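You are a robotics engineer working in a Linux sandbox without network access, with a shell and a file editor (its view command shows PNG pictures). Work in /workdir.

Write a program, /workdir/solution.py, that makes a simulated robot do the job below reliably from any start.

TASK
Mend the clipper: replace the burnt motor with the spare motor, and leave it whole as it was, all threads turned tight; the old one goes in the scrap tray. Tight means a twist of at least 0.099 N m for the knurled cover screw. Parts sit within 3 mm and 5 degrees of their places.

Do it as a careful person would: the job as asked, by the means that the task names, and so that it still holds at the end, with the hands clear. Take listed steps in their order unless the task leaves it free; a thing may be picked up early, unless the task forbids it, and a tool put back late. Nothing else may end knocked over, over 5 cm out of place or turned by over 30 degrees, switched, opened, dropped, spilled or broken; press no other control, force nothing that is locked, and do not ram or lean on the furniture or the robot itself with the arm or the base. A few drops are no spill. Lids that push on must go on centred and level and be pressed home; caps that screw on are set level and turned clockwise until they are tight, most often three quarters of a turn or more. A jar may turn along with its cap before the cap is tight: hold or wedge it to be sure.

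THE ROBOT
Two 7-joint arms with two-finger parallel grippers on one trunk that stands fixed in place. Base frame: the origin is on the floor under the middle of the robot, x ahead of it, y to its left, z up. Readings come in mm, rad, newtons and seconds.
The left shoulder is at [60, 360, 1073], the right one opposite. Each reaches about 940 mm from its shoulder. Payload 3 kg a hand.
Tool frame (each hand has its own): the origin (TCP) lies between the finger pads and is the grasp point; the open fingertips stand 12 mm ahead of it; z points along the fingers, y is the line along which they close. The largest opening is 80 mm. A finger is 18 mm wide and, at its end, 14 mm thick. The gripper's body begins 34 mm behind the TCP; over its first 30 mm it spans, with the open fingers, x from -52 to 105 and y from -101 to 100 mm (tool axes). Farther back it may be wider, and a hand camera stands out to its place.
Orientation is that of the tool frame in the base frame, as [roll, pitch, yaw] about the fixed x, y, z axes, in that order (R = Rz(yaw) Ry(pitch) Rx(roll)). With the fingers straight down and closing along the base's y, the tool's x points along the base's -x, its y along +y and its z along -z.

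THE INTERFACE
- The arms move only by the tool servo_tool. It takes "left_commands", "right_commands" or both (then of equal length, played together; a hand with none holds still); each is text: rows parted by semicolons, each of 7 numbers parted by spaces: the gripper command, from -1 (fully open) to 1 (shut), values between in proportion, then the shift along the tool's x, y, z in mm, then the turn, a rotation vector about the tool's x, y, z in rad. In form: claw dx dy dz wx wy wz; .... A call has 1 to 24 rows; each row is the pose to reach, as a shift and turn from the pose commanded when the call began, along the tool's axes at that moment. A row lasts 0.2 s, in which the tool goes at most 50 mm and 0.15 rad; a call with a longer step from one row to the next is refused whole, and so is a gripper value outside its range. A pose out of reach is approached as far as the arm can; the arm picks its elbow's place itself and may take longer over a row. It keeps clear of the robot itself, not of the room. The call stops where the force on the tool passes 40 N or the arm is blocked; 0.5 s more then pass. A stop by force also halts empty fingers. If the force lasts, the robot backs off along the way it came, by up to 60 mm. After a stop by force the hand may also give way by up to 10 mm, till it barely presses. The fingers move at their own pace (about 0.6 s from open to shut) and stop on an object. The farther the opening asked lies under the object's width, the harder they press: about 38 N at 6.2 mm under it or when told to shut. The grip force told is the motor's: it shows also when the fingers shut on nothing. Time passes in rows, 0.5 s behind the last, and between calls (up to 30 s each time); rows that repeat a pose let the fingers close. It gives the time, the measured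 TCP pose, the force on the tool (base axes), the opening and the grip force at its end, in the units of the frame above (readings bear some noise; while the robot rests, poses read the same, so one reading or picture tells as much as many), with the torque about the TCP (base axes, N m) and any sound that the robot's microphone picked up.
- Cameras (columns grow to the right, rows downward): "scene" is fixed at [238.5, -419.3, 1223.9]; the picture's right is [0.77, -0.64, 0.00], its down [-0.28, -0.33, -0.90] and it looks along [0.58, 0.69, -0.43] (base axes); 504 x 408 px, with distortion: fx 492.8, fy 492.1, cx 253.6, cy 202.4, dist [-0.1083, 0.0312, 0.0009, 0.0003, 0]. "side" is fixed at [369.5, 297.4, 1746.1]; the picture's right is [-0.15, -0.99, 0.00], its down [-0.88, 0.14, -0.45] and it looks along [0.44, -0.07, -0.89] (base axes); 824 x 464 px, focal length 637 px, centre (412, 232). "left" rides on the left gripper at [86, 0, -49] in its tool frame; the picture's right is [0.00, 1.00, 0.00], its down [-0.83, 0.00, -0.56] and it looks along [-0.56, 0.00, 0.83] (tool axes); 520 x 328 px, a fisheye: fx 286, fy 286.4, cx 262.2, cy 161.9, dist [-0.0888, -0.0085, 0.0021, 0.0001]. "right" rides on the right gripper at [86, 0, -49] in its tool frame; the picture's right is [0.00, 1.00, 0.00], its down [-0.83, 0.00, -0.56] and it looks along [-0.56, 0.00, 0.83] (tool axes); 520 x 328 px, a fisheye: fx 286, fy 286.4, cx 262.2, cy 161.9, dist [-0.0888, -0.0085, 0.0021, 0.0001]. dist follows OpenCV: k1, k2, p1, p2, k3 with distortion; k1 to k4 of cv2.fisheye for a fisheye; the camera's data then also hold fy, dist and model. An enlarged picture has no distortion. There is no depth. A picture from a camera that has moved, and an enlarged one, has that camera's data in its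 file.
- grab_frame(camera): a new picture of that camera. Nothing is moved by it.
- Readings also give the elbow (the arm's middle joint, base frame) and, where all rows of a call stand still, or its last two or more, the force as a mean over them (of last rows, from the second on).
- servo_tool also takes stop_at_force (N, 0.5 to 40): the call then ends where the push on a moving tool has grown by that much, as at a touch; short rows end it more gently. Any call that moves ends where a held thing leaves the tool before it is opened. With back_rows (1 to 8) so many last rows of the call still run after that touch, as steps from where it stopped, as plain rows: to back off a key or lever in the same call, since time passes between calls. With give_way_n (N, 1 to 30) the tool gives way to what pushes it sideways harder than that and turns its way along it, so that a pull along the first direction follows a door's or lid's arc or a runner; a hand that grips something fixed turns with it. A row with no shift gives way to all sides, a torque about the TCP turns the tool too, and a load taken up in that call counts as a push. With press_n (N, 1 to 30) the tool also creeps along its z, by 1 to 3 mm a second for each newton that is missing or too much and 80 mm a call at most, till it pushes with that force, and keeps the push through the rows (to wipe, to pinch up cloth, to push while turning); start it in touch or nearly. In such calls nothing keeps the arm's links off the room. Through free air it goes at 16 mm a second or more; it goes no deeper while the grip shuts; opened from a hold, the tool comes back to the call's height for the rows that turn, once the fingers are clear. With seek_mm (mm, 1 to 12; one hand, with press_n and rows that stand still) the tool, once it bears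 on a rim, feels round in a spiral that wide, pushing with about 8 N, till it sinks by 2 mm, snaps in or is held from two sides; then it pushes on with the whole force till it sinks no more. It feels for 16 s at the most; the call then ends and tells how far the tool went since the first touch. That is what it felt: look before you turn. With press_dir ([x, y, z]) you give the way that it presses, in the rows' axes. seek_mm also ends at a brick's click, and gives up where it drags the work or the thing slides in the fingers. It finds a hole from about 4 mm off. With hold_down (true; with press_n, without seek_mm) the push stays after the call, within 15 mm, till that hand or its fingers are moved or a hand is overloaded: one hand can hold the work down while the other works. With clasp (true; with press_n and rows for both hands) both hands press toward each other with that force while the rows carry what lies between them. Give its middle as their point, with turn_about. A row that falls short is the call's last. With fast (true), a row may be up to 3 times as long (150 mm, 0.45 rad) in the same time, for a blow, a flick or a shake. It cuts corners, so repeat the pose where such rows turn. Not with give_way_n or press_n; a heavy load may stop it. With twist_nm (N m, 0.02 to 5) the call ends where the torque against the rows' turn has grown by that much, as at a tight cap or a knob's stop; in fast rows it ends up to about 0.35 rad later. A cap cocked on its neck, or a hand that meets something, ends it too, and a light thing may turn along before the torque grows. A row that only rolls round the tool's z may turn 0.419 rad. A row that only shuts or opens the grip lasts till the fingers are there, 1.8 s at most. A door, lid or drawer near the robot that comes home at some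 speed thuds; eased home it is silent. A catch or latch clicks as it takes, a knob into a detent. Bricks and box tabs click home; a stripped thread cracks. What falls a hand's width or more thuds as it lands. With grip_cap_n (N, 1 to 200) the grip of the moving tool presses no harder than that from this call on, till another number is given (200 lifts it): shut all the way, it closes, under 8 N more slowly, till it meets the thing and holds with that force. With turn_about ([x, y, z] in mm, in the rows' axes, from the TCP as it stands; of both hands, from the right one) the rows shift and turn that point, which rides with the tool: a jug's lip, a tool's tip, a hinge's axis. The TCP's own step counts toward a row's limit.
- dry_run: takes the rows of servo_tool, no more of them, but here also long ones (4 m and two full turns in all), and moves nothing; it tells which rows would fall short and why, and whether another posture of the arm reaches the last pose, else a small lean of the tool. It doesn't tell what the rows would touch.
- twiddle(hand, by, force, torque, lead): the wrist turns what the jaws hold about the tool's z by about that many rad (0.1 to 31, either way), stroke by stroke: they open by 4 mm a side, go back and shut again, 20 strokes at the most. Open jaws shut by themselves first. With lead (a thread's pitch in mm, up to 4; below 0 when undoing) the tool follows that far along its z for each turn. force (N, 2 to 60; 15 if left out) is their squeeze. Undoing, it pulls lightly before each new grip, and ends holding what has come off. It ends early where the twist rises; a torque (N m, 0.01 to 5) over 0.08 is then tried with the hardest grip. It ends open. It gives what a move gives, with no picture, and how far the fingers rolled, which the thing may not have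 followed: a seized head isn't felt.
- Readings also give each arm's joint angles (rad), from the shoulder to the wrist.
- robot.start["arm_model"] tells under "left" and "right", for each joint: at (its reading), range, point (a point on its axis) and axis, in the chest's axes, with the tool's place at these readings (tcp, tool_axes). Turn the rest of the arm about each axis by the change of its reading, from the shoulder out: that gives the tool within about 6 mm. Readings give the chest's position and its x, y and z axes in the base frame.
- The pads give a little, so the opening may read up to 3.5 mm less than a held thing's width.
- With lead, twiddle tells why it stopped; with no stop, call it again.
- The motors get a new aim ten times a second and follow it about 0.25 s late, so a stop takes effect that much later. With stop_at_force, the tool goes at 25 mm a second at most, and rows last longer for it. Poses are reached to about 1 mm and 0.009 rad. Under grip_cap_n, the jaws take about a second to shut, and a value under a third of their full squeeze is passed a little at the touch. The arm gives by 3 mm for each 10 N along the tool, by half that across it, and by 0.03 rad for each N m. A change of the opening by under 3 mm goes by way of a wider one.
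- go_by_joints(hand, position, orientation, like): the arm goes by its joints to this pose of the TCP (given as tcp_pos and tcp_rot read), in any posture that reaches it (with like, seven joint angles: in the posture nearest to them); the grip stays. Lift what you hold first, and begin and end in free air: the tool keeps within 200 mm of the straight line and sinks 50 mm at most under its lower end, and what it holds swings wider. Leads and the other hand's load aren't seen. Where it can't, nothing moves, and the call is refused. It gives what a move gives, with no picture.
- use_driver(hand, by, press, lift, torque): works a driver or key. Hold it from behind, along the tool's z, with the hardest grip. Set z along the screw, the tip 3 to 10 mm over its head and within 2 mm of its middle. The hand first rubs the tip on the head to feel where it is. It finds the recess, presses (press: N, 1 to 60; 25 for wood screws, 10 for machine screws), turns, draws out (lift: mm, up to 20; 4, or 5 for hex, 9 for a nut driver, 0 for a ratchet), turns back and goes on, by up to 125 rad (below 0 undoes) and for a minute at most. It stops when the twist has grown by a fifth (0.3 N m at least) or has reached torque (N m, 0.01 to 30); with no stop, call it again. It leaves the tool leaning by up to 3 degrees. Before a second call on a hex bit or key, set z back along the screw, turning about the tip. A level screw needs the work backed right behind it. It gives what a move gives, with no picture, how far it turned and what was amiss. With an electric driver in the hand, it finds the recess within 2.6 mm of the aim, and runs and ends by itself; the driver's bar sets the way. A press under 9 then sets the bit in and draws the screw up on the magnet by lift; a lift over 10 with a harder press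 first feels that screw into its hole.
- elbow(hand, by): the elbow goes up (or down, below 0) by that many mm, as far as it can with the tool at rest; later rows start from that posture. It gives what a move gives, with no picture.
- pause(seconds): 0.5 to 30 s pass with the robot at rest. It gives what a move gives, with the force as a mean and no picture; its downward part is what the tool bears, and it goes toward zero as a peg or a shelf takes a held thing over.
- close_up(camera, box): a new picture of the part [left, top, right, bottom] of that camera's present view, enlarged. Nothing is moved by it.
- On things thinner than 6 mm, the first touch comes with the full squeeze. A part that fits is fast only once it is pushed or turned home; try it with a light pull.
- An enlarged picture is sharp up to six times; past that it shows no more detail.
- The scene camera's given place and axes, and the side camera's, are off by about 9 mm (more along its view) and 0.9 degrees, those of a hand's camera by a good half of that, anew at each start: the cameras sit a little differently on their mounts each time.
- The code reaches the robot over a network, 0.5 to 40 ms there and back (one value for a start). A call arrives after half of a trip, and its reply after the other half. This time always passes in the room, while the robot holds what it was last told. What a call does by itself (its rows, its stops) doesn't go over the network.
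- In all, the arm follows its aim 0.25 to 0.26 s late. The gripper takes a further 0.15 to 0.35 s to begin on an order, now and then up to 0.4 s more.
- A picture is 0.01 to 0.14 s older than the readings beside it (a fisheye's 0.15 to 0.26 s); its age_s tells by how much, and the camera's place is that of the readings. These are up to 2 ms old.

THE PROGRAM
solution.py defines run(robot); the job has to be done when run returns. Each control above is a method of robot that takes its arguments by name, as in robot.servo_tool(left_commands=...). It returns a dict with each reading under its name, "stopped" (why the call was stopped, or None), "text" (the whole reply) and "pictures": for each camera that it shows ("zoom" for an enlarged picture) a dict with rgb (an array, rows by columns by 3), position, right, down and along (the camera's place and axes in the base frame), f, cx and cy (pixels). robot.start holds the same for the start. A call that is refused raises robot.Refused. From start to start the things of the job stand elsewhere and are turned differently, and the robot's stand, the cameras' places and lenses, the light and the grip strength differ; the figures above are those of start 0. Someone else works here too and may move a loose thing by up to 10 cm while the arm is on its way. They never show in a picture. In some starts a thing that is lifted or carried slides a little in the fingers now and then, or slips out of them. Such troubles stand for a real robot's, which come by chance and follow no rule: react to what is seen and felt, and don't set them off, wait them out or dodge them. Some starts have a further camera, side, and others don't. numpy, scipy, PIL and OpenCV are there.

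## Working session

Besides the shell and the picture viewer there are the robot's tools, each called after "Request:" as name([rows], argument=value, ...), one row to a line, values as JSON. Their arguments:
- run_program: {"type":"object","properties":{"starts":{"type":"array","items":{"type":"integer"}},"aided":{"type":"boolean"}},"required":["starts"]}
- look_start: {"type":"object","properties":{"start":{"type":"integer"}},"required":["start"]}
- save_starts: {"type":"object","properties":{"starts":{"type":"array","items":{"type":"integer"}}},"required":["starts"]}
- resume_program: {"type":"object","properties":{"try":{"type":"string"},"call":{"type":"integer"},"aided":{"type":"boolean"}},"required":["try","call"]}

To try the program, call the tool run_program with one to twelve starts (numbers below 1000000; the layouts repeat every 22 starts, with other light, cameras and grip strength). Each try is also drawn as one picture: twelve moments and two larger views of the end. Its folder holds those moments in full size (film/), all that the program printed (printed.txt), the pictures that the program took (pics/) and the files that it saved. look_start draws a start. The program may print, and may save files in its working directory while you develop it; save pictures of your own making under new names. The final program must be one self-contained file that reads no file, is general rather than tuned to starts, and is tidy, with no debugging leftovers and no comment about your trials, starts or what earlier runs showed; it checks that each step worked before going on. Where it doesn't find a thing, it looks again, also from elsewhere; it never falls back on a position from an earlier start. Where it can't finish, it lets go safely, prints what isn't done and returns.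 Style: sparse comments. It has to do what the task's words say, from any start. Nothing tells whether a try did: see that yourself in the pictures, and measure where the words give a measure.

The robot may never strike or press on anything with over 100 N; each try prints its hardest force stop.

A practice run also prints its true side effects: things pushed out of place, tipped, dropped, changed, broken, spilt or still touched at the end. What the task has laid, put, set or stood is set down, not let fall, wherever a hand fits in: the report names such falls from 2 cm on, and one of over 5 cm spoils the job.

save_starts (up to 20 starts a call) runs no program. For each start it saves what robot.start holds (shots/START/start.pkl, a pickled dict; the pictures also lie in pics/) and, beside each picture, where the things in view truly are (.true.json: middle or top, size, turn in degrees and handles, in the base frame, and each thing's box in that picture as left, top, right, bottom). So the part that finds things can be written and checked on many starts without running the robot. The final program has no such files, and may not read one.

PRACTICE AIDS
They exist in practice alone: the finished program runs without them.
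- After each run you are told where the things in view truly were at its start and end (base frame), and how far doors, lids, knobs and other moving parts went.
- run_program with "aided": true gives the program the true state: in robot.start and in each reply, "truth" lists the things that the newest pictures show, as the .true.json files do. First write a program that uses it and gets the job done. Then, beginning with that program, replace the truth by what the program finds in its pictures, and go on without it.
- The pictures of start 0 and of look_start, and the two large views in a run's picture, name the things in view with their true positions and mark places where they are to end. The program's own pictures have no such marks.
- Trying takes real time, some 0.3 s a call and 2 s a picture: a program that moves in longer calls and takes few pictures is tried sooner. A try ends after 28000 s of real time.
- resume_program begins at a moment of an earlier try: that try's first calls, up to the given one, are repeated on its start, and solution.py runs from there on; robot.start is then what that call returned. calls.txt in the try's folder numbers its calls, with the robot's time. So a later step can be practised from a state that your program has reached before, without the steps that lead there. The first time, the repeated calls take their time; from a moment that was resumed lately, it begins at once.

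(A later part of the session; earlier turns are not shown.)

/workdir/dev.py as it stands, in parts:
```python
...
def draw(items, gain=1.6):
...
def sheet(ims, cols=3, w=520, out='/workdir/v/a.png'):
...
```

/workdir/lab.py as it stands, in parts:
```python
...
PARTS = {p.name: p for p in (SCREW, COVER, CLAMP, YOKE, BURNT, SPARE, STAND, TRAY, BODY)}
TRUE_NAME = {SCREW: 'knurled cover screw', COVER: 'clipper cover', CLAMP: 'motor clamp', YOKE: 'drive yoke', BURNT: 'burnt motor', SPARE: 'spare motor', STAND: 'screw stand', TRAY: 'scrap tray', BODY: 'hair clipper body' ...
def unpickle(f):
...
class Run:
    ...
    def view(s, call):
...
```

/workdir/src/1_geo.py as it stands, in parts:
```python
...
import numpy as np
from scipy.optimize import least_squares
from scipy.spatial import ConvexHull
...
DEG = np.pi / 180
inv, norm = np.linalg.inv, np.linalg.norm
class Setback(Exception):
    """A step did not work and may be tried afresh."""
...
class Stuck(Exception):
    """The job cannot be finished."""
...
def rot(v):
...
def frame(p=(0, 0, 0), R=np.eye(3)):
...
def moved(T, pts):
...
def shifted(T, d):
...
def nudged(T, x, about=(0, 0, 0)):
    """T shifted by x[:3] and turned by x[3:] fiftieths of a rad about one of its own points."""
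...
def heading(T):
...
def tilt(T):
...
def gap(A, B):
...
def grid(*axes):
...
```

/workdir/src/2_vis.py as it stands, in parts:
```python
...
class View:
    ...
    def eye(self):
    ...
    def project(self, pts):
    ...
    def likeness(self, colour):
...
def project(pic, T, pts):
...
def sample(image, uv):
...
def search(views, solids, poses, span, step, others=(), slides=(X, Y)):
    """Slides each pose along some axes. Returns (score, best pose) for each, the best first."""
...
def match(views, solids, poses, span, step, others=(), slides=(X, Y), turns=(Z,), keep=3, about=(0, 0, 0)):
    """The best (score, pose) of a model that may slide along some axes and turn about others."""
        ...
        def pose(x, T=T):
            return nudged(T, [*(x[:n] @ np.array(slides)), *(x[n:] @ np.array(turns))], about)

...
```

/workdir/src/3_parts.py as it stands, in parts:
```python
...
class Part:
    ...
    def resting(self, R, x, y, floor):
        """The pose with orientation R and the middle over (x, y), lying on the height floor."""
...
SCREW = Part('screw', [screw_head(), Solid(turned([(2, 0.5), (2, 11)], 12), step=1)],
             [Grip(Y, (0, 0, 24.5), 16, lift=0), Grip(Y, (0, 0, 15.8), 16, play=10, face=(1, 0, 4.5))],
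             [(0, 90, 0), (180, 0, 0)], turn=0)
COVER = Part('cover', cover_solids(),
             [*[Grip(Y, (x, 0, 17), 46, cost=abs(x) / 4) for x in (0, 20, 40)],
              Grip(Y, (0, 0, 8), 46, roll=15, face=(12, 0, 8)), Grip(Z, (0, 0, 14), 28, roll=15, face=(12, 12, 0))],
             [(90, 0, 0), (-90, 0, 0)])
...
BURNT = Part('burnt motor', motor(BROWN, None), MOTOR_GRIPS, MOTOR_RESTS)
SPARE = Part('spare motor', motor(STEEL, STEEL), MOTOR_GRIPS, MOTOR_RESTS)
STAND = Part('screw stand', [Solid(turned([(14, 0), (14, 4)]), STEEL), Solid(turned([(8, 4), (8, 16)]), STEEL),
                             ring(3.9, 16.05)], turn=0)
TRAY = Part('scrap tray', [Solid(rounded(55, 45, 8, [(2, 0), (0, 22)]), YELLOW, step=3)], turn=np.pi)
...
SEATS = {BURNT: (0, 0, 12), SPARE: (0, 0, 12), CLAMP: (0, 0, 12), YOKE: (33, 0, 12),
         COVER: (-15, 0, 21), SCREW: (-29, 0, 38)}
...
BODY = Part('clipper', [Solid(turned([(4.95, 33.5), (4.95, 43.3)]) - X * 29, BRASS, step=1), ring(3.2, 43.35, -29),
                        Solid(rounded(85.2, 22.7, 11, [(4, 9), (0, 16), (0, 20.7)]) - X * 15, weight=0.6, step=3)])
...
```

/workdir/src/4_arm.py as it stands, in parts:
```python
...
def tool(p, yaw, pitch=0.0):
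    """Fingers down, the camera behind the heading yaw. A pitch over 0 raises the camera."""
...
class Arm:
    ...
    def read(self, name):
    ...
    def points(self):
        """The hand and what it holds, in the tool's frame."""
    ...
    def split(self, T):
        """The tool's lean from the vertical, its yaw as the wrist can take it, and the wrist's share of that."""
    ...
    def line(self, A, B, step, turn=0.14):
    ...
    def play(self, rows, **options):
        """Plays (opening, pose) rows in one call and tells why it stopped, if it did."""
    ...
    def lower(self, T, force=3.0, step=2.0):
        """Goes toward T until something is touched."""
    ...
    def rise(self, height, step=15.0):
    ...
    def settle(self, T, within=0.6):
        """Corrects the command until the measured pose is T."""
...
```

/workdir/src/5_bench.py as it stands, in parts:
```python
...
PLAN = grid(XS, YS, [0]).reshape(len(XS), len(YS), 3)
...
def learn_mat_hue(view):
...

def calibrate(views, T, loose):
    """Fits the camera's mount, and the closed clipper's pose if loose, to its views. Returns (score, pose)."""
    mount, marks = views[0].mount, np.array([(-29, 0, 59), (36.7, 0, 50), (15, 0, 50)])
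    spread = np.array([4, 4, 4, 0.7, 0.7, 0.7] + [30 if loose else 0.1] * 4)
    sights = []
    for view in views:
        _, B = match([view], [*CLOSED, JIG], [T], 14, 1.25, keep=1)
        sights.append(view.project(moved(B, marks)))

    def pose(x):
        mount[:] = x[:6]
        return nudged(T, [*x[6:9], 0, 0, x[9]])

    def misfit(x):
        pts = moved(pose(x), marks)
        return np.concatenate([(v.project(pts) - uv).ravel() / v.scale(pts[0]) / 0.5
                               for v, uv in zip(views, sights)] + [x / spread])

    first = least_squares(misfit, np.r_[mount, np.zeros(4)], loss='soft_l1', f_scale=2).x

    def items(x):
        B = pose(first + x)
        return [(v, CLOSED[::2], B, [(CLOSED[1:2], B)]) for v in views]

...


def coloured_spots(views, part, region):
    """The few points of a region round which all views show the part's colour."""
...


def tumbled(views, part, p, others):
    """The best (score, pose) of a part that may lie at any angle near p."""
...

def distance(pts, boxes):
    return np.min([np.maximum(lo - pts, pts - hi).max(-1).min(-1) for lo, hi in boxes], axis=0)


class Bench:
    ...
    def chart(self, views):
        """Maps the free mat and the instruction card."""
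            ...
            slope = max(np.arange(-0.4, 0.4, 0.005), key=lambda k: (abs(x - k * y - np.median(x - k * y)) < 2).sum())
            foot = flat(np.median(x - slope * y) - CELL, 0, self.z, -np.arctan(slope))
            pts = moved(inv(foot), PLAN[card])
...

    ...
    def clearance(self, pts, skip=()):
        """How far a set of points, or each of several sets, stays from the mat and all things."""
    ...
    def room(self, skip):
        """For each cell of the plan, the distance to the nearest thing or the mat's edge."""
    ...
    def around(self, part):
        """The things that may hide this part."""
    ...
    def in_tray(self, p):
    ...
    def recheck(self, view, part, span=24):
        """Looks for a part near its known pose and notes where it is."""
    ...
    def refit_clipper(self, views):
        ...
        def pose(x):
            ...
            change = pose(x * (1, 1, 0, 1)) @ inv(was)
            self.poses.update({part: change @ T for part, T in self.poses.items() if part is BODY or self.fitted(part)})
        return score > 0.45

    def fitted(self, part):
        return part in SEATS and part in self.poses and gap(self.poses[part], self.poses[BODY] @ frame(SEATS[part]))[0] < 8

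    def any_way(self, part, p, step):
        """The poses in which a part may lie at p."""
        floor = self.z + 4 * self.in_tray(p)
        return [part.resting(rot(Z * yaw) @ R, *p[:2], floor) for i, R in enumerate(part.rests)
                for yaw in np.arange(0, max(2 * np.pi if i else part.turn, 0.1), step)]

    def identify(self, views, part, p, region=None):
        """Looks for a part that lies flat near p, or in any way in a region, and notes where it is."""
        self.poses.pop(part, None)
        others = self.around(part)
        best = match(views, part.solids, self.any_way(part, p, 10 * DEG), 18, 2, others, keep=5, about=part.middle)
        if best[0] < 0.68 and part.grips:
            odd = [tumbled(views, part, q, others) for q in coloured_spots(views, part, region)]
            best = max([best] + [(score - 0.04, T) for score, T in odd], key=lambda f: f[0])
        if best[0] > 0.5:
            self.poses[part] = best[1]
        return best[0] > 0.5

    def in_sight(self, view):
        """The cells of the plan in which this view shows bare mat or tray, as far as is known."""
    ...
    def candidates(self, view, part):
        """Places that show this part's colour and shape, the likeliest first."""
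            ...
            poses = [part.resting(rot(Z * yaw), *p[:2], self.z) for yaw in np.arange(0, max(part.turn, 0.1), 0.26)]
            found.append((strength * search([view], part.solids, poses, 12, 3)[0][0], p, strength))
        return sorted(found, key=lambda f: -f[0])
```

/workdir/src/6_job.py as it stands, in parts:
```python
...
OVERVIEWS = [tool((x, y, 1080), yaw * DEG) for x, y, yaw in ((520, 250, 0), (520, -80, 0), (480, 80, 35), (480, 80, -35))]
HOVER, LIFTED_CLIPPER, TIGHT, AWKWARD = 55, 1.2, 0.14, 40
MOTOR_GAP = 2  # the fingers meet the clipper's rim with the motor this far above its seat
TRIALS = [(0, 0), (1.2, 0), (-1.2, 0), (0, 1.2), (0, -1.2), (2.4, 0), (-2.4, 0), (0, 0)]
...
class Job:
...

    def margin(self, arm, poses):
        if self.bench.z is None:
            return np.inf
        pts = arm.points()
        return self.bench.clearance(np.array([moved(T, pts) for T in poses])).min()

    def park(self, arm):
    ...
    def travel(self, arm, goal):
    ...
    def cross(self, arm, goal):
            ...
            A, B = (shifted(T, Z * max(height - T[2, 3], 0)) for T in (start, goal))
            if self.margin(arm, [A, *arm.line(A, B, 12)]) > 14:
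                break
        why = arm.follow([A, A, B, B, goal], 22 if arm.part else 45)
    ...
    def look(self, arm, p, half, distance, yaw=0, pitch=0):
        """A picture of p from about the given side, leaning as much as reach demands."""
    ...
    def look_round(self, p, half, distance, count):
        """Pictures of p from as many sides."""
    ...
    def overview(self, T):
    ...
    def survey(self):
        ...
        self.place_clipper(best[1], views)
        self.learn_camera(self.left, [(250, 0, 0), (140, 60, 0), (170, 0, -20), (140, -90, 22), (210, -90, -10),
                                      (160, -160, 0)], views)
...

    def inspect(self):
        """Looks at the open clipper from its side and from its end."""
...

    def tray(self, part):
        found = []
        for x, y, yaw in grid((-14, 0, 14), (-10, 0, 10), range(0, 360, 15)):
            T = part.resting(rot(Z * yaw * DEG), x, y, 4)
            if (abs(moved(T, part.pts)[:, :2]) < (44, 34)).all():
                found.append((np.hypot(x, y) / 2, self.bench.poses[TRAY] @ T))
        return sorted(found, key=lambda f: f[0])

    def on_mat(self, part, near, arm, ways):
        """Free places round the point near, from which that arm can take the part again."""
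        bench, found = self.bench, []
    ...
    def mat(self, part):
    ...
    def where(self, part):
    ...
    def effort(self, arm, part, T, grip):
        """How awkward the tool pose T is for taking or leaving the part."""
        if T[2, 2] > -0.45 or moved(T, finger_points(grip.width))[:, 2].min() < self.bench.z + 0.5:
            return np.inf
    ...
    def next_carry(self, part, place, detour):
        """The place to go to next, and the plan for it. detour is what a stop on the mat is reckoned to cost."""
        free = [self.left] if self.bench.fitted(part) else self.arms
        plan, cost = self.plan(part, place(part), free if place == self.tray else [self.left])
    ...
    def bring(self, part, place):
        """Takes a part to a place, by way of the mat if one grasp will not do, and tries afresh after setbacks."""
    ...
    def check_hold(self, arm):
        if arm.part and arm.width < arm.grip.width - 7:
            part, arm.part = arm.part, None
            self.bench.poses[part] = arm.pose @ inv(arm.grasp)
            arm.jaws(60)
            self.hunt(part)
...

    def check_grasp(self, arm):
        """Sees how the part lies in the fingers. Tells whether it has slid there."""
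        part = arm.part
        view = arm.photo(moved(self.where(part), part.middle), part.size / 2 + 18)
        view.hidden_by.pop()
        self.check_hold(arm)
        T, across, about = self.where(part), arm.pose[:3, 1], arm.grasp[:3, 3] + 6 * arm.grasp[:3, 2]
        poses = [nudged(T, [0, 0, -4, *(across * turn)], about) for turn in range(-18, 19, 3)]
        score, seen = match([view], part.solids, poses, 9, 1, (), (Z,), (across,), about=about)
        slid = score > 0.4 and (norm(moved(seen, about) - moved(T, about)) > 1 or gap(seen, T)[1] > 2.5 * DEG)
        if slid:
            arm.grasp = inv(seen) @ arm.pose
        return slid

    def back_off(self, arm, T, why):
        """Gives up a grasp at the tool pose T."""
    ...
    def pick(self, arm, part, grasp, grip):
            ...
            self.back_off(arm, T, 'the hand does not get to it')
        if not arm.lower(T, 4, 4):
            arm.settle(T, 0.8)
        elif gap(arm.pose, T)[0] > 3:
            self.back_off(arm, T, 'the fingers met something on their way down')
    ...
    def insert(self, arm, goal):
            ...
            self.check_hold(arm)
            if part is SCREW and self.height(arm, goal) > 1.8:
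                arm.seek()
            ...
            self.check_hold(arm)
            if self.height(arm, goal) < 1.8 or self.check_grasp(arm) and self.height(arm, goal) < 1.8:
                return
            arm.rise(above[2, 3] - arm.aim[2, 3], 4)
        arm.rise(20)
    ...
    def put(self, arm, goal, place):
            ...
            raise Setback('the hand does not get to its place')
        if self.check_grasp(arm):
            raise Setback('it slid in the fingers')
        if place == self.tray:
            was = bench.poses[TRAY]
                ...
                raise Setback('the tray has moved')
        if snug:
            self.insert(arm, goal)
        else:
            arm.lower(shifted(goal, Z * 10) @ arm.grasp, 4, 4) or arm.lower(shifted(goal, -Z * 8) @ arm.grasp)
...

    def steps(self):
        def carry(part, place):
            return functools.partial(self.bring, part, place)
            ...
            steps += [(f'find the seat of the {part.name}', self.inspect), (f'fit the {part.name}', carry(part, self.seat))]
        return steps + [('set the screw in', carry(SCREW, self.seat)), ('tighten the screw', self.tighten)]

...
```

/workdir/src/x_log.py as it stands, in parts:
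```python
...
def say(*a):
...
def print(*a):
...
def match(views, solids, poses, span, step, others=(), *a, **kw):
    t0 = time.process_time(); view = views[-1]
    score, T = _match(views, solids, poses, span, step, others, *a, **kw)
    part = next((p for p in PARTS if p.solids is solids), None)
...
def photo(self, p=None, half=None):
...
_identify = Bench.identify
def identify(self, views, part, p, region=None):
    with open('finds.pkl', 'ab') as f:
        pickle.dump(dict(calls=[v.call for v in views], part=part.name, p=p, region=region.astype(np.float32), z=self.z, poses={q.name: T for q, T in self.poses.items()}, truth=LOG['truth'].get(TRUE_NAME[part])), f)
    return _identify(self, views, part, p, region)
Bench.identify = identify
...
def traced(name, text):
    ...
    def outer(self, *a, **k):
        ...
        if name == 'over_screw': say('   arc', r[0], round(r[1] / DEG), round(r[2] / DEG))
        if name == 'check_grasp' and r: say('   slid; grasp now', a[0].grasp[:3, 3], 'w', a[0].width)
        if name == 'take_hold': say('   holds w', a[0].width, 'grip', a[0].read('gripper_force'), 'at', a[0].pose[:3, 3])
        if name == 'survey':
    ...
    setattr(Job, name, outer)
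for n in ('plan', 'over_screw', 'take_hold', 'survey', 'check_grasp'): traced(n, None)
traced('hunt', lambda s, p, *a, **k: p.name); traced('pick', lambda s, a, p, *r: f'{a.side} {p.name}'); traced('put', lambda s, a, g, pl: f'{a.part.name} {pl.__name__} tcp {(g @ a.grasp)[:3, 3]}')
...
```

View /workdir/v/a.png

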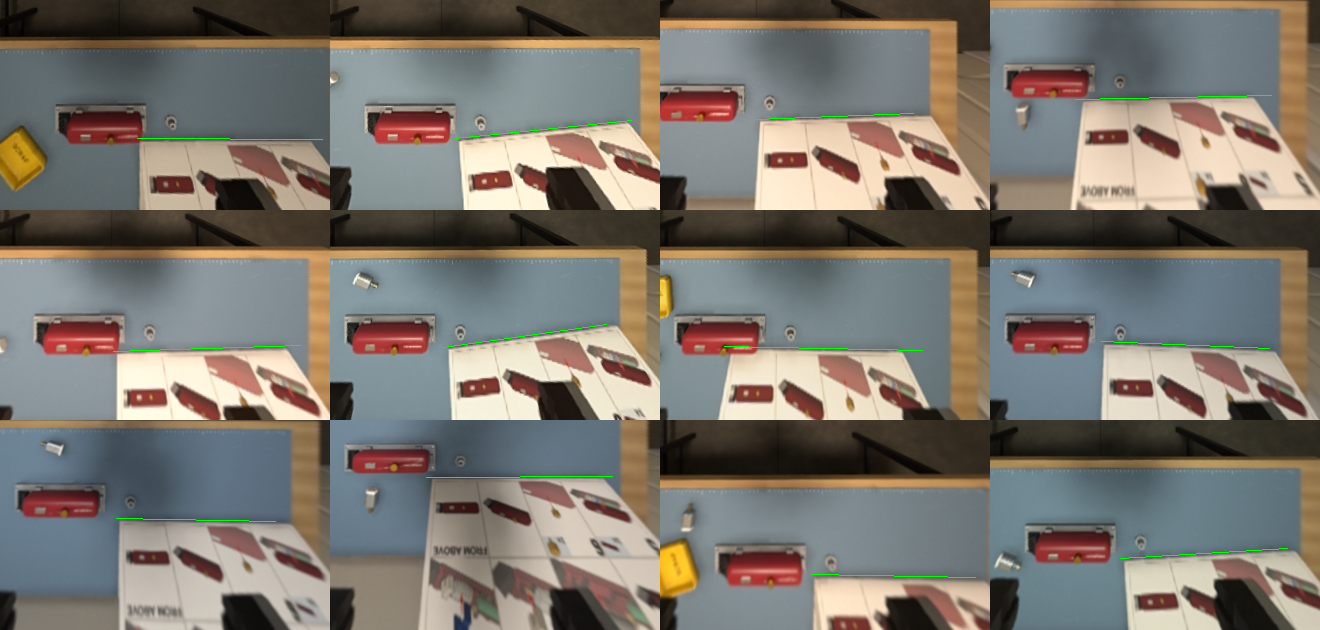

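```bash
cd /workdir; sed -i 's/foot = flat(np.median(x - slope \* y) - CELL, 0/foot = flat(np.median(x - slope * y), 0/' src/5_bench.py
cat > /tmp/t6.py <<'E'
from lab import *
import multiprocessing as mp
def one(s):
    out=[]; R=Run(29,s)
    for m in R.matches:
        if m['who']!='check_grasp': continue
        v=R.view(m['call']); part=PARTS[m['part']]; name,grasp=v.info['held']; tool_=v.tool
        T=tool_@inv(grasp); across=tool_[:3,1]; about=grasp[:3,3]+6*grasp[:3,2]
        sz,Tz=match([v],part.solids,[shifted(T,-4*Z)],9,1,(),(Z,),np.zeros((1,3)),about=about)
        t=m['truth'] or {}; c=np.array(t.get('centre',t.get('top',[0,0,0])))
        mid=lambda T: moved(T,part.middle)
        out.append(f"{s:2d} {m['call']:3d} {part.name[:5]} prior tilt {tilt(T)/DEG:4.1f} dz {(c-mid(T))[2]:4.1f} truetilt {t.get('tilt')} | z-only {sz:.2f} dz {(mid(Tz)-mid(T))[2]:4.1f} | free {m['score']:.2f} dz {(mid(m['T'])-mid(T))[2]:4.1f} tilt {tilt(m['T'])/DEG:4.1f} turn {gap(T,m['T'])[1]/DEG:4.1f}")
    return out
with mp.Pool(2) as pool:
    rows=sum(pool.map(one,[0,1,3,4,6,7,8,9,10,16,17,19]),[])
open('/tmp/cg.txt','w').write('\n'.join(rows)); print(len(rows))
print('\n'.join(r for r in rows if float(r.split()[-1])>2.5 or abs(float(r.split('|')[1].split()[-1]))>1 or float(r.split('|')[1].split()[1])<0.45))
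E
OMP_NUM_THREADS=1 ./py /tmp/t6.py
```

```text
160
 0 161 cover prior tilt  0.3 dz -0.1 truetilt 1 | z-only 0.55 dz -1.2 | free 0.55 dz -1.1 tilt  0.3 turn  0.1
 1 128 screw prior tilt  0.3 dz -0.8 truetilt 0 | z-only 0.87 dz -1.2 | free 0.87 dz -1.2 tilt  0.4 turn  0.1
 6 250 burnt prior tilt  0.4 dz  0.8 truetilt 1 | z-only 0.57 dz -0.3 | free 0.62 dz  1.4 tilt  4.6 turn  4.8
 6 253 burnt prior tilt  0.3 dz -0.9 truetilt 5 | z-only 0.62 dz -0.2 | free 0.70 dz -1.8 tilt  4.0 turn  4.3
 6 256 burnt prior tilt  0.1 dz  1.4 truetilt 1 | z-only 0.61 dz  0.3 | free 0.65 dz  1.6 tilt  3.5 turn  3.6
 6 259 burnt prior tilt  0.2 dz -0.7 truetilt 4 | z-only 0.64 dz -0.4 | free 0.68 dz -1.6 tilt  3.5 turn  3.4
 6 262 burnt prior tilt  0.2 dz  1.3 truetilt 1 | z-only 0.63 dz -0.1 | free 0.68 dz  1.1 tilt  3.3 turn  3.4
 6 265 burnt prior tilt  0.3 dz -0.4 truetilt 4 | z-only 0.67 dz  0.4 | free 0.67 dz -0.9 tilt  3.1 turn  3.3
 6 295 spare prior tilt  0.1 dz  0.7 truetilt 0 | z-only 0.60 dz -1.0 | free 0.63 dz -0.9 tilt 18.6 turn 18.5
 6 298 spare prior tilt  0.1 dz  2.4 truetilt 18 | z-only 0.72 dz  0.2 | free 0.72 dz  0.7 tilt 13.2 turn 13.3
 6 301 spare prior tilt  0.2 dz  1.2 truetilt 5 | z-only 0.65 dz -0.3 | free 0.68 dz -0.1 tilt 12.4 turn 12.2
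 7 321 yoke prior tilt  0.2 dz -0.5 truetilt 0 | z-only 0.68 dz -0.4 | free 0.73 dz  1.3 tilt 20.4 turn 20.5
 7 332 yoke prior tilt  5.2 dz -0.7 truetilt 15 | z-only 0.63 dz -1.0 | free 0.72 dz -1.2 tilt 17.6 turn 22.7
 7 412 cover prior tilt  0.2 dz -0.3 truetilt 0 | z-only 0.55 dz -1.5 | free 0.59 dz -0.2 tilt  1.0 turn  1.1
 8 175 cover prior tilt  0.1 dz  0.7 truetilt 0 | z-only 0.65 dz -1.2 | free 0.63 dz -1.3 tilt  0.3 turn  0.2
 8 290 spare prior tilt  0.3 dz -0.1 truetilt 1 | z-only 0.40 dz  0.3 | free 0.43 dz  0.6 tilt  1.7 turn  1.6
 9 248 burnt prior tilt  0.3 dz  0.0 truetilt 1 | z-only 0.57 dz -0.5 | free 0.61 dz  1.1 tilt  5.0 turn  4.8
 9 251 burnt prior tilt  0.2 dz -0.1 truetilt 5 | z-only 0.47 dz  0.2 | free 0.53 dz -1.2 tilt  4.2 turn  4.2
10 146 cover prior tilt  0.1 dz  2.1 truetilt 0 | z-only 0.49 dz -1.3 | free 0.57 dz -1.1 tilt  0.5 turn  0.5
10 264 spare prior tilt  0.2 dz  1.3 truetilt 1 | z-only 0.26 dz -0.1 | free 0.25 dz -0.2 tilt  1.1 turn  0.9
10 274 spare prior tilt  0.1 dz  1.2 truetilt 1 | z-only 0.25 dz -0.2 | free 0.24 dz -0.2 tilt  0.1 turn  0.2
10 281 spare prior tilt  0.2 dz  1.5 truetilt 1 | z-only 0.23 dz -0.5 | free 0.23 dz -0.3 tilt  0.2 turn  0.5
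10 293 spare prior tilt  0.1 dz  1.2 truetilt 1 | z-only 0.23 dz -0.0 | free 0.24 dz  0.5 tilt  5.3 turn  5.2
10 301 spare prior tilt  0.4 dz  1.2 truetilt 1 | z-only 0.23 dz -0.2 | free 0.23 dz -0.1 tilt  0.7 turn  0.9
10 307 spare prior tilt  0.1 dz  1.4 truetilt 1 | z-only 0.26 dz -0.0 | free 0.26 dz  0.6 tilt  4.9 turn  4.8
10 318 spare prior tilt  0.1 dz  1.5 truetilt 1 | z-only 0.29 dz -0.0 | free 0.30 dz  0.0 tilt  1.9 turn  1.8
10 328 spare prior tilt  0.2 dz  1.3 truetilt 1 | z-only 0.25 dz  0.1 | free 0.24 dz  0.7 tilt  5.3 turn  5.2
10 362 spare prior tilt  0.1 dz  1.3 truetilt 1 | z-only 0.21 dz  0.2 | free 0.23 dz  0.3 tilt  2.3 turn  2.1
10 369 spare prior tilt  0.1 dz  1.2 truetilt 1 | z-only 0.29 dz  0.1 | free 0.29 dz  0.1 tilt  1.1 turn  1.0
10 377 spare prior tilt  0.2 dz  1.7 truetilt 0 | z-only 0.24 dz  0.1 | free 0.25 dz  0.6 tilt  4.0 turn  3.9
10 383 spare prior tilt  0.3 dz  1.2 truetilt 1 | z-only 0.22 dz  0.2 | free 0.25 dz  0.8 tilt  4.5 turn  4.7
10 392 spare prior tilt  0.1 dz  1.2 truetilt 1 | z-only 0.19 dz  0.0 | free 0.22 dz  0.5 tilt  5.2 turn  5.1
10 401 spare prior tilt  0.1 dz  1.5 truetilt 1 | z-only 0.24 dz -0.3 | free 0.25 dz  0.1 tilt  0.8 turn  0.9
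10 406 spare prior tilt  0.3 dz  1.3 truetilt 1 | z-only 0.22 dz  0.1 | free 0.23 dz  0.3 tilt  1.1 turn  1.2
10 413 spare prior tilt  0.1 dz  1.4 truetilt 1 | z-only 0.26 dz  0.4 | free 0.27 dz  0.4 tilt  1.2 turn  1.1
19 236 burnt prior tilt  0.2 dz  0.7 truetilt 1 | z-only 0.58 dz -0.6 | free 0.65 dz  0.9 tilt  4.6 turn  4.4
```

```bash
cd /workdir; cat > /tmp/t7.py <<'E'
from lab import *
for d in sorted(glob.glob('runs/02[5-9]_*')):
    if not os.path.exists(d+'/views.pkl'): continue
    rows=[]
    for v in unpickle(d+'/views.pkl'):
        if not v.get('held'): continue
        name,grasp=v['held']; part=PARTS[name]; t=v['truth'].get(TRUE_NAME[part])
        if not t: continue
        T=v['pose']@inv(grasp); c=np.array(t.get('centre',t.get('top')))
        e=(c-moved(T,part.middle))@v['pose'][:3,:3]
        if norm(e)>2.3 or abs(t.get('tilt',0)-tilt(T)/DEG)>3: rows.append(f"{v['call']} {name[:5]} {e.round(1)} t{t.get('tilt')}/{tilt(T)/DEG:.0f}")
    print(d[5:],'; '.join(rows[:7]))
E
./py /tmp/t7.py | sed 's/  */ /g'
```

```text
026_start0 220 yoke [0. 0.2 3. ] t0/0; 336 burnt [-0.6 0.1 1.2] t5/0; 338 burnt [-0.5 -0. 1.1] t5/0; 349 burnt [-0.8 -0.3 0.9] t5/0; 351 burnt [-0.9 -0.4 1. ] t5/0; 362 burnt [-0.9 0.1 0.6] t5/0; 364 burnt [-0.9 0.1 0.6] t5/0
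026_start14 
026_start17 
026_start8 
027_start14 479 spare [-0.7 -0.2 0.3] t10/0; 498 spare [-0.7 7.9 21.4] t0/0
027_start2 233 yoke [-0.7 0.1 2.8] t1/0
028_start0 
028_start14 
028_start2 
028_start5 
029_start0 243 burnt [0.1 0.1 0.4] t4/0
029_start1 
029_start10 149 cover [ 0.7 -0.6 -2.4] t0/0
029_start16 
029_start17 
029_start19 239 burnt [ 0.5 -0. 0.4] t5/0; 241 burnt [ 0.5 -0. 0.4] t5/0
029_start3 
029_start4 
029_start6 253 burnt [ 0.4 -0.4 0.8] t5/0; 259 burnt [0.6 0.1 0.7] t4/0; 265 burnt [0.3 0.2 0.4] t4/0; 298 spare [ 1.2 0.2 -2.1] t18/0; 301 spare [ 0.7 -0.1 -1. ] t5/0; 304 spare [ 0.1 -0.5 -0.7] t7/0
029_start7 332 yoke [ 1.1 -0.3 1. ] t15/5
029_start8 
029_start9 251 burnt [ 0.5 -0. 0.1] t5/0
```

```bash
cd /workdir; ./lg 029 6 | grep -B5 -A4 "40 N" | cut -c1-200; echo; ./lg 029 7 318 345 170; ./lg 029 10 255 300 150
```

```text
[283 521] refit True [790.25 153.67 741.36] -90.2 true [790.0, 154.0, 768.0] -90.0 tilt 0 [280, 283]
[283 521] plan spare motor none
[283 521] plan spare motor 49: right grasp [9. -2.05 15.64] lean 20 yaw 180 goal [695.03 4. 741.36] -90 spare 115 hand 26
[283 521] pick right spare motor
[288 540] see recheck spare motor 0.72 at [835.94 -51.33 751.36] yaw -60.7 tilt 0.0 true [836.0, -51.0, 752.0] -61.0 tilt 0 pic 288
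[290 543] ! right [835.3 -52.3 756.7] w 65.6 the force on the tool passed its limit at 40 N (the readings are from after the 
[291 545] holds w 55.4 grip 37.6 at [835.6 -52.6 756.9]
[292 546] put spare motor between tcp [694.09 -5. 756.9]
[295 550] see check_grasp spare motor 0.63 at [694.69 -5.3 782.36] yaw -90.2 tilt 18.6 true [695.0, -5.0, 784.0] -90.0 tilt 0 pic 295
[295 550] slid; grasp now [9. -2.99 15.79] w 55.4

[319 542] ! left [790.4 70.6 785.8] w 25.2 touch 
[321 543] see check_grasp yoke 0.73 at [790.48 68.65 776.85] yaw -89.5 tilt 20.4 true [790.0, 70.0, 775.0] -90.0 tilt 0 pic 321
[321 543] slid; grasp now [1.23 0. 21.2] w 25.2
[323 546] ? left hand out of reach, approached as far as the arm can: row 3 (row 3: the arm is stretched; short by 2.0 mm and 0.14 rad)
[324 547] ? left hand out of reach, approached as far as the arm can: row 1 (row 1: the arm is stretched; short by 3.0 mm and 0.122 rad)
[325 548] ? left hand out of reach, approached as far as the arm can: row 1 (row 1: the arm is stretched; short by 5.0 mm and 0.122 rad)
[326 548] ? left hand out of reach, approached as far as the arm can: row 1 (row 1: the arm is stretched; short by 4.0 mm and 0.122 rad)
[327 549] ? left hand out of reach, approached as far as the arm can: row 1 (row 1: the arm is stretched; short by 5.0 mm and 0.105 rad)
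[328 550] ? left hand out of reach, approached as far as the arm can: row 1 (row 1: the arm is stretched; short by 6.0 mm and 0.105 rad)
[329 551] ? left hand out of reach, approached as far as the arm can: row 1 (row 1: the arm is stretched; short by 6.0 mm and 0.087 rad)
[330 552] ! left [786.4 72.2 785.9] w 25.2 touch 
[330 552] ? left hand out of reach, approached as far as the arm can: row 2 (row 2: the arm is stretched; short by 4.0 mm and 0.017 rad)
[332 553] see check_grasp yoke 0.72 at [786.34 74.14 775.57] yaw -89.7 tilt 17.6 true [786.0, 74.0, 776.0] -90.0 tilt 15 pic 332
[332 553] slid; grasp now [-1.4 0.01 22.5] w 25.2
[336 559] ! left [791.5 73.1 781.3] w 25.2 touch 
[338 560] see check_grasp yoke 0.57 at [791.72 71.43 770.79] yaw -89.6 tilt 2.0 true [792.0, 72.0, 771.0] -90.0 tilt 2 pic 338
[257 441] see check_grasp spare motor 0.63 at [688.56 95.72 795.84] yaw -90.2 tilt 0.1 true [688.0, 96.0, 798.0] -90.0 tilt 1 pic 257
[261 446] ! left [689.9 105.6 775.3] w 25.5 touch 
[262 448] ! left [689.6 105.8 775.3] w 25.5 touch 
[264 449] see check_grasp spare motor 0.25 at [689.55 96.47 766.55] yaw -90.2 tilt 1.1 true [690.0, 97.0, 768.0] -90.0 tilt 1 pic 264
[271 456] ! left [688.7 104.4 775.2] w 25.5 touch 
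[272 458] ! left [689.4 104.2 775.3] w 25.5 touch 
[274 459] see check_grasp spare motor 0.24 at [689.38 94.79 766.52] yaw -90.1 tilt 0.1 true [689.0, 95.0, 768.0] -90.0 tilt 1 pic 274
[279 464] ! left [690.2 106.5 777.1] w 25.5 touch 
[281 465] see check_grasp spare motor 0.23 at [690.14 97.11 768.17] yaw -90.4 tilt 0.2 true [690.0, 97.0, 770.0] -90.0 tilt 1 pic 281
[290 474] ! left [691.1 104.8 775.4] w 25.5 touch 
[291 475] ! left [691. 105. 775.4] w 25.5 touch 
[293 476] see check_grasp spare motor 0.24 at [690.94 95.89 767.36] yaw -90.4 tilt 5.3 true [691.0, 96.0, 768.0] -90.0 tilt 1 pic 293
[298 482] ! left [688.6 104.7 775.3] w 25.5 touch 
[299 484] ! left [688.6 104.7 775.3] w 25.5 touch 
```

```bash
cd /workdir; python3 - <<'E'
s=open('src/5_bench.py').read()
a=s.index("def coloured_spots"); b=s.index("def distance(")
s=s[:a]+'''def tumbled(views, part, lo, hi, others):
    """The best (score, pose) of a part that may lie at any angle in the box from lo to hi.
    Its colours narrow the choice, its edges settle it."""
    step, turn = 3, 20 * DEG
    axes = [np.arange(a, b, step) for a, b in zip(lo - part.size / 2, hi + part.size / 2)]
    space, strides = grid(*axes), np.array([len(axes[1]) * len(axes[2]), len(axes[2]), 1])
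    pixels = [view.project(space).reshape(len(axes[0]), -1, 2) for view in views]
    pieces = [(s.inner - part.middle, np.prod([0.1 + sample(v.likeness(s.colour), uv) for v, uv in zip(views, pixels)], 0)
               ** (1 / len(views))) for s in part.solids if s.colour]
    core = uniform_filter(pieces[0][1].reshape([len(a) for a in axes]), 5).ravel() * (abs(2 * space - lo - hi) < hi - lo).all(1)
    spots, rough = np.argsort(-core)[:3000], []
    for lean in np.arange(0, 3.2 if part.size < 50 else 1.5, turn):
        for yaw, spin in grid(np.linspace(0, 2 * np.pi, int(17 * np.sin(lean)) + 1, endpoint=False),
                              np.arange(0, max(part.turn, 0.1), turn)):
            R = rot(Z * yaw) @ rot(Y * lean) @ rot(Z * spin)
            score = np.prod([like.take(spots[:, None] + np.round(pts @ R.T / step).astype(int) @ strides, mode='clip').mean(1)
                             for pts, like in pieces], 0)
            rough.append((score.max(), frame(space[spots[score.argmax()]], R) @ frame(-part.middle)))
    rough.sort(key=lambda f: -f[0])
    best = search(views, part.solids, [T for _, T in rough[:250]], 6, 3, others, (X, Y, Z))[:15]
    poses = [nudged(T, [0, 0, 0, *w], part.middle) for _, T in best for w in grid(*[(-6, 0, 6)] * 3)]
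    return match(views, part.solids, poses, 2, 2, others, (X, Y, Z), (X, Y, Z), 8, part.middle)


'''+s[b:]
s=s.replace('''def calibrate(views, T, loose):
    """Fits the camera's mount, and the closed clipper's pose if loose, to its views. Returns (score, pose)."""''','''def calibrate(views, T, play):
    """Fits the camera's mount to its views of the closed clipper, whose x, y, z and yaw have that much play.
    Returns (score, pose)."""''').replace("np.array([4, 4, 4, 0.7, 0.7, 0.7] + [30 if loose else 0.1] * 4)","np.array([4, 4, 4, 0.7, 0.7, 0.7, *play])")
a=s.index("    def fitted(self"); b=s.index("    def in_sight(")
s=s[:a]+'''    def fitted(self, part):
        """Whether the part lies in the clipper or on it."""
        return (abs(moved(inv(self.poses[BODY]) @ self.poses[part], part.middle)[:2]) < (110, 30)).all()

    def any_way(self, part, p):
        """The poses in which a part may lie flat at p."""
        floor = self.z + 4 * self.in_tray(p)
        return [part.resting(rot(Z * yaw) @ R, *p[:2], floor) for i, R in enumerate(part.rests)
                for yaw in np.arange(0, max(2 * np.pi if i else part.turn, 0.1), min(9 / part.size, 0.18))]

    def identify(self, views, part, guesses, lo, hi):
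        """Looks for a part near the guessed poses, then at any angle in a box, and notes where it is."""
        others = self.around(part)
        best = match(views, part.solids, guesses, 20, 2, others, keep=5, about=part.middle)
        if best[0] < 0.68 and part.grips:
            score, T = tumbled(views, part, lo, hi, others)
            best = max(best, (score - 0.04, T), key=lambda f: f[0])
        if best[0] > 0.5:
            self.poses[part] = best[1]
        return best[0] > 0.5

'''+s[b:]
s=s.replace("part.solids, poses, 12, 3)[0][0], p, strength))\n        return sorted(found, key=lambda f: -f[0])","part.solids, poses, 12, 3)[0][0], p))\n        return [p for _, p in sorted(found, key=lambda f: -f[0])]")
s=s.replace("if part is BODY or self.fitted(part)})","if self.fitted(part)})")
open('src/5_bench.py','w').write(s)

s=open('src/1_geo.py').read()
s=s.replace("from scipy.optimize","from scipy.ndimage import uniform_filter\nfrom scipy.optimize")
open('src/1_geo.py','w').write(s)

s=open('src/2_vis.py').read()
s=s.replace("x[n:] @ np.array(turns))], about)","x[n:] @ np.reshape(turns, (-1, 3)))], about)")
open('src/2_vis.py','w').write(s)

s=open('src/6_job.py').read()
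a=s.index("        self.learn_camera(self.left, [(250"); b=s.index("    def inspect(self):")
s=s[:a]+'''        close = []
        for side in ((250, 0, 0), (140, 60, 0), (170, 0, -20), (140, -90, 22), (210, -90, -10), (160, -160, 0)):
            self.place_clipper(self.learn_camera(self.left, side, close, (30, 30, 30, 30))[1], views)
        level = shifted(bench.poses[BODY], Z * (self.feel_mat() - bench.z))
        score, body = calibrate(close, level, (30, 30, 0.05, 30))
        if score < 0.4:
            raise Stuck('the left camera does not show the clipper well enough')
        self.place_clipper(body, views)
        for part in (STAND, SPARE, TRAY):
            self.hunt(part, views)
        close = []
        for side in ((300, 60, -12), (260, 0, -12), (280, 110, -5), (170, 50, 0)):
            score, _ = self.learn_camera(self.right, side, close, (0.1, 0.1, 0.1, 0.1))
        if score < 0.4:
            raise Stuck('the right camera does not show the clipper well enough')

    def place_clipper(self, T, views):
        self.bench.z = T[2, 3]
        self.bench.poses.update({BODY: T, **{part: T @ frame(SEATS[part]) for part in (COVER, SCREW)}})
        self.bench.chart(views)

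    def learn_camera(self, arm, side, views, play):
        """Adds a picture of the closed clipper to the views and calibrates the hand's camera on them."""
        body = self.bench.poses[BODY]
        view = self.look(arm, moved(body, (-2, 0, 52)), 55, *side)
        if view:
            views.append(view)
            if not arm.mat_hue.any():
                learn_mat_hue(arm.photo())
        return calibrate(views, body, play) if views else (0.0, body)

    def feel_mat(self):
        """The mat's height by the touch of the fingertips."""
        bench, arm = self.bench, self.left
        far = norm(PLAN - bench.poses[BODY][:3, 3] * (1, 1, 0) - (-90, 150, 0), axis=2)
        spot = PLAN.reshape(-1, 3)[np.argmax(np.minimum(bench.room(None), 60) - far / 10)] + Z * (bench.z + FINGERTIP)
        arm.opening = 26
        self.travel(arm, tool(spot + Z * HOVER, heading(bench.poses[BODY])))
        T = tool(spot + Z * 9, heading(bench.poses[BODY]))
        arm.lower(T, 4, 4) or arm.settle(T, 0.5)
        touched = arm.lower(shifted(T, -Z * 18), 3, 1)
        height = arm.pose[2, 3] - FINGERTIP
        arm.rise(HOVER)
        if not touched or abs(height - bench.z) > 6:
            raise Setback('the mat is not felt where it was seen')
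        return height

    def hunt(self, part, views=()):
        """Finds a part whose place is not known: on the mat, in the tray, on the clipper or in its stand."""
        bench, tried = self.bench, []
        last = bench.poses.pop(part, None)

        def near(p, reach, guesses, count=2):
            half = max(max(reach), part.size / 2 + 25)
            close = self.look_round(p, half, 110 + 1.5 * half if count == 2 else 220, count)
            return close and bench.identify(close, part, guesses, p - reach, p + reach)

        def on_bench(view):
            for p in bench.candidates(view, part)[:2] if view else ():
                if sum(norm(p - q) < 20 for q in tried) < 2:
                    tried.append(p)
                    if near(p, np.array([24, 24, 24]), bench.any_way(part, p)):
                        return True

        def at_work():
            body, stand = bench.poses[BODY], shifted(bench.poses[STAND], Z * 6)
            return (part is SCREW and near(stand[:3, 3] + Z * 12, np.array([24, 24, 20]), [stand])
                    or near(moved(body, (0, 0, 35)), abs(body[:3, :3]) @ (120, 56, 28), [body @ frame(SEATS[part])], 3))

        if not (any(map(on_bench, views))
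                or last is not None and on_bench(self.look(self.left, np.r_[last[:2, 3], bench.z], None, 260))
                or last is not None and part.grips and at_work()
                or any(on_bench(self.overview(T)) for T in OVERVIEWS)):
            raise Stuck(f'the {part.name} was not found')
        if last is not None and part.turn == np.pi:
            T = bench.poses[part]
            bench.poses[part] = min(T, T @ frame(R=rot(Z * np.pi)), key=lambda T: gap(T, last)[1])

'''+s[b:]
s=s.replace("MOTOR_GAP = 2  #","FINGERTIP = 12.3\nMOTOR_GAP = 2  #")
s=s.replace('''            if self.margin(arm, [A, *arm.line(A, B, 12)]) > 14:
                break''','''            if self.margin(arm, [A, *arm.line(A, B, 12)], 20) > 14:
                break''')
s=s.replace('''    def margin(self, arm, poses):
        if self.bench.z is None:
            return np.inf
        pts = arm.points()
        return self.bench.clearance(np.array([moved(T, pts) for T in poses])).min()
''','''    def margin(self, arm, poses, floor=0):
        """The hand's least distance from all things and from a level floor mm over the mat."""
        if self.bench.z is None:
            return np.inf
        pts = arm.points()
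        pts = np.array([moved(T, pts) for T in poses])
        return min(self.bench.clearance(pts).min(), pts[..., 2].min() - self.bench.z - floor)
''')
a=s.index("    def tray(self, part):"); b=s.index("    def on_mat(")
s=s[:a]+'''    def tray(self, part):
        found, tray = [], self.bench.poses[TRAY]
        for extra, R in ((0, np.eye(3)), (25, self.where(part)[:3, :3])):
            for x, y, yaw in grid((-14, 0, 14), (-10, 0, 10), range(0, 360, 15)):
                T = part.resting(rot(Z * yaw * DEG) @ R, x, y, 4)
                if (abs(moved(T, part.pts)[:, :2]) < (44, 34)).all():
                    found.append((extra + np.hypot(x, y) / 2, tray @ T))
        return sorted(found, key=lambda f: f[0])

'''+s[b:]
s=s.replace("min() < self.bench.z + 0.5:","min() < self.bench.z + 1.8:")
s=s.replace("free = [self.left] if self.bench.fitted(part) else self.arms","free = [self.left] if not self.holder and self.bench.fitted(part) else self.arms")
a=s.index("    def check_grasp("); b=s.index("    def back_off(")
s=s[:a]+'''    def check_grasp(self, arm):
        """Sees how far the part has slid down in the fingers."""
        part = arm.part
        view = arm.photo(moved(self.where(part), part.middle), part.size / 2 + 18)
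        view.hidden_by.pop()
        self.check_hold(arm)
        T = self.where(part)
        score, seen = match([view], part.solids, [shifted(T, -Z * 4)], 9, 1, (), (Z,), ())
        if score > 0.4 and gap(seen, T)[0] > 1.6:
            arm.grasp = inv(seen) @ arm.pose

'''+s[b:]
s=s.replace('''        if not arm.lower(T, 4, 4):
            arm.settle(T, 0.8)
''','''        if not (arm.lower(T @ frame(-Z * 5), 4, 4) or arm.lower(T, 4, 1.3)):
            arm.settle(T, 0.8)
''')
s=s.replace('''            if self.height(arm, goal) < 1.8 or self.check_grasp(arm) and self.height(arm, goal) < 1.8:
                return
''','''            if self.height(arm, goal) > seated:
                self.check_grasp(arm)
            if self.height(arm, goal) < seated:
                return
''').replace('''        part = arm.part
        for offset in TRIALS''','''        part = arm.part
        seated = 1.8 if part is SCREW else 2.4
        for offset in TRIALS''').replace("if part is SCREW and self.height(arm, goal) > 1.8:","if part is SCREW and self.height(arm, goal) > seated:")
s=s.replace('''        if self.check_grasp(arm):
            raise Setback('it slid in the fingers')
''','')
s=s.replace('''        if snug:
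            self.insert(arm, goal)''','''        if snug:
            self.check_grasp(arm)
            self.insert(arm, goal)''')
s=s.replace('''    def steps(self):
''','''    def check_scrap(self):
        bench = self.bench
        view = self.look(self.left, bench.poses[TRAY][:3, 3], 85, 240)
        for part in (TRAY, BURNT):
            if not (view and bench.recheck(view, part)):
                self.hunt(part)
        self.bring(BURNT, self.tray)

    def steps(self):
''').replace("('tighten the screw', self.tighten)]","('tighten the screw', self.tighten),\n                        ('see that the burnt motor is in the scrap tray', self.check_scrap)]")
open('src/6_job.py','w').write(s)

s=open('src/x_log.py').read()
s=s.replace('''def identify(self, views, part, p, region=None):''','''def identify(self, views, part, guesses, lo, hi):''').replace("p=p, region=region.astype(np.float32),","guesses=guesses, lo=lo, hi=hi,").replace("return _identify(self, views, part, p, region)","return _identify(self, views, part, guesses, lo, hi)")
s=s.replace("        if name == 'check_grasp' and r: say('   slid; grasp now', a[0].grasp[:3, 3], 'w', a[0].width)\n","        if name == 'check_grasp' and a[0].grasp is not g0: say('   slid; grasp now', a[0].grasp[:3, 3], 'w', a[0].width)\n        if name == 'feel_mat': say('   mat felt', r, 'seen', self.bench.z, 'at', self.left.pose[:3, 3])\n")
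s=s.replace("        t0 = time.process_time()\n        r = inner","        t0 = time.process_time(); g0 = a[0].grasp if name == 'check_grasp' else None\n        r = inner").replace("'survey', 'check_grasp'):","'survey', 'check_grasp', 'feel_mat'):")
open('src/x_log.py','w').write(s)
E
cat > /tmp/t8.py <<'E'
from lab import *
R=Run(29,1); F=[f for f in unpickle(R.dir+'/finds.pkl') if len(f['calls'])==3][0]
V=[R.view(c) for c in F['calls']]; b=Bench(); b.z=F['z']; b.poses={PARTS[k]:T for k,T in F['poses'].items()}
body=b.poses[BODY]; p=moved(body,(0,0,35)); reach=abs(body[:3,:3])@(120,56,28)
t0=time.time(); s,T=tumbled(V,BURNT,p-reach,p+reach,b.around(BURNT)); print(s,moved(T,BURNT.middle),heading(T)/DEG,tilt(T)/DEG,time.time()-t0,F['truth'])
print(match(V,BURNT.solids,[body@frame(SEATS[BURNT])],20,2,b.around(BURNT),keep=5,about=BURNT.middle)[0])
sheet(draw([(v,BURNT.solids,T,b.around(BURNT)) for v in V]),3,440)
E
./py /tmp/t8.py
```

```text
0.4854560716103738 [793.03 144.34 763.45] -93.18564187749011 72.41112585035042 77.00660276412964 {'name': 'burnt motor', 'centre': [791.0, 145.0, 764.0], 'size': [56.0, 27.0, 20.0], 'yaw': -90.0, 'tilt': 0, 'foot_top_z': [754.0, 774.0]}
0.5739043281676242
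```

View /workdir/v/a.png

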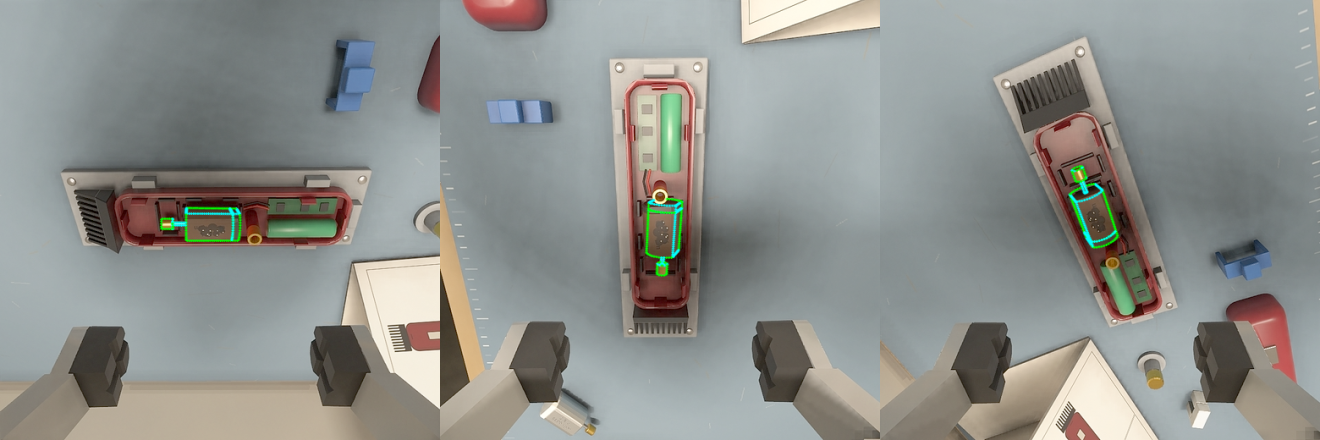

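```bash
cd /workdir; sed -i 's/^t0=time.time(); s,T=tumbled(\(.*\)); print/import cProfile,pstats; pr=cProfile.Profile(); pr.enable(); t0=time.time(); s,T=tumbled(\1); pr.disable(); pstats.Stats(pr).sort_stats("tottime").print_stats(9); print/' /tmp/t8.py; OMP_NUM_THREADS=1 ./py /tmp/t8.py | cut -c1-150 | grep -v '^$'
```

```text
         8452368 function calls in 85.469 seconds
   Ordered by: internal time
   List reduced from 177 to 9 due to restriction <9>
   ncalls  tottime  percall  cumtime  percall filename:lineno(function)
   235881   32.080    0.000   46.706    0.000 /workdir/src/2_vis.py:39(hides)
   764899   10.850    0.000   10.850    0.000 {method 'reduce' of 'numpy.ufunc' objects}
   492041    8.068    0.000    8.444    0.000 /workdir/src/1_geo.py:51(moved)
    18691    3.310    0.000    3.380    0.000 /workdir/src/2_vis.py:158(project)
    18381    2.872    0.000   63.857    0.003 /workdir/src/2_vis.py:48(unhidden)
     2085    1.898    0.001    4.720    0.002 /workdir/src/2_vis.py:130(strength)
    36900    1.842    0.000    1.842    0.000 /workdir/src/1_geo.py:33(rot)
0.4854560716103738 [793.03 144.34 763.45] -93.18564187749011 72.41112585035042 85.47426986694336 {'name': 'burnt motor', 'centre': [791.0, 145.0, 764.
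0.5739043281676242
```

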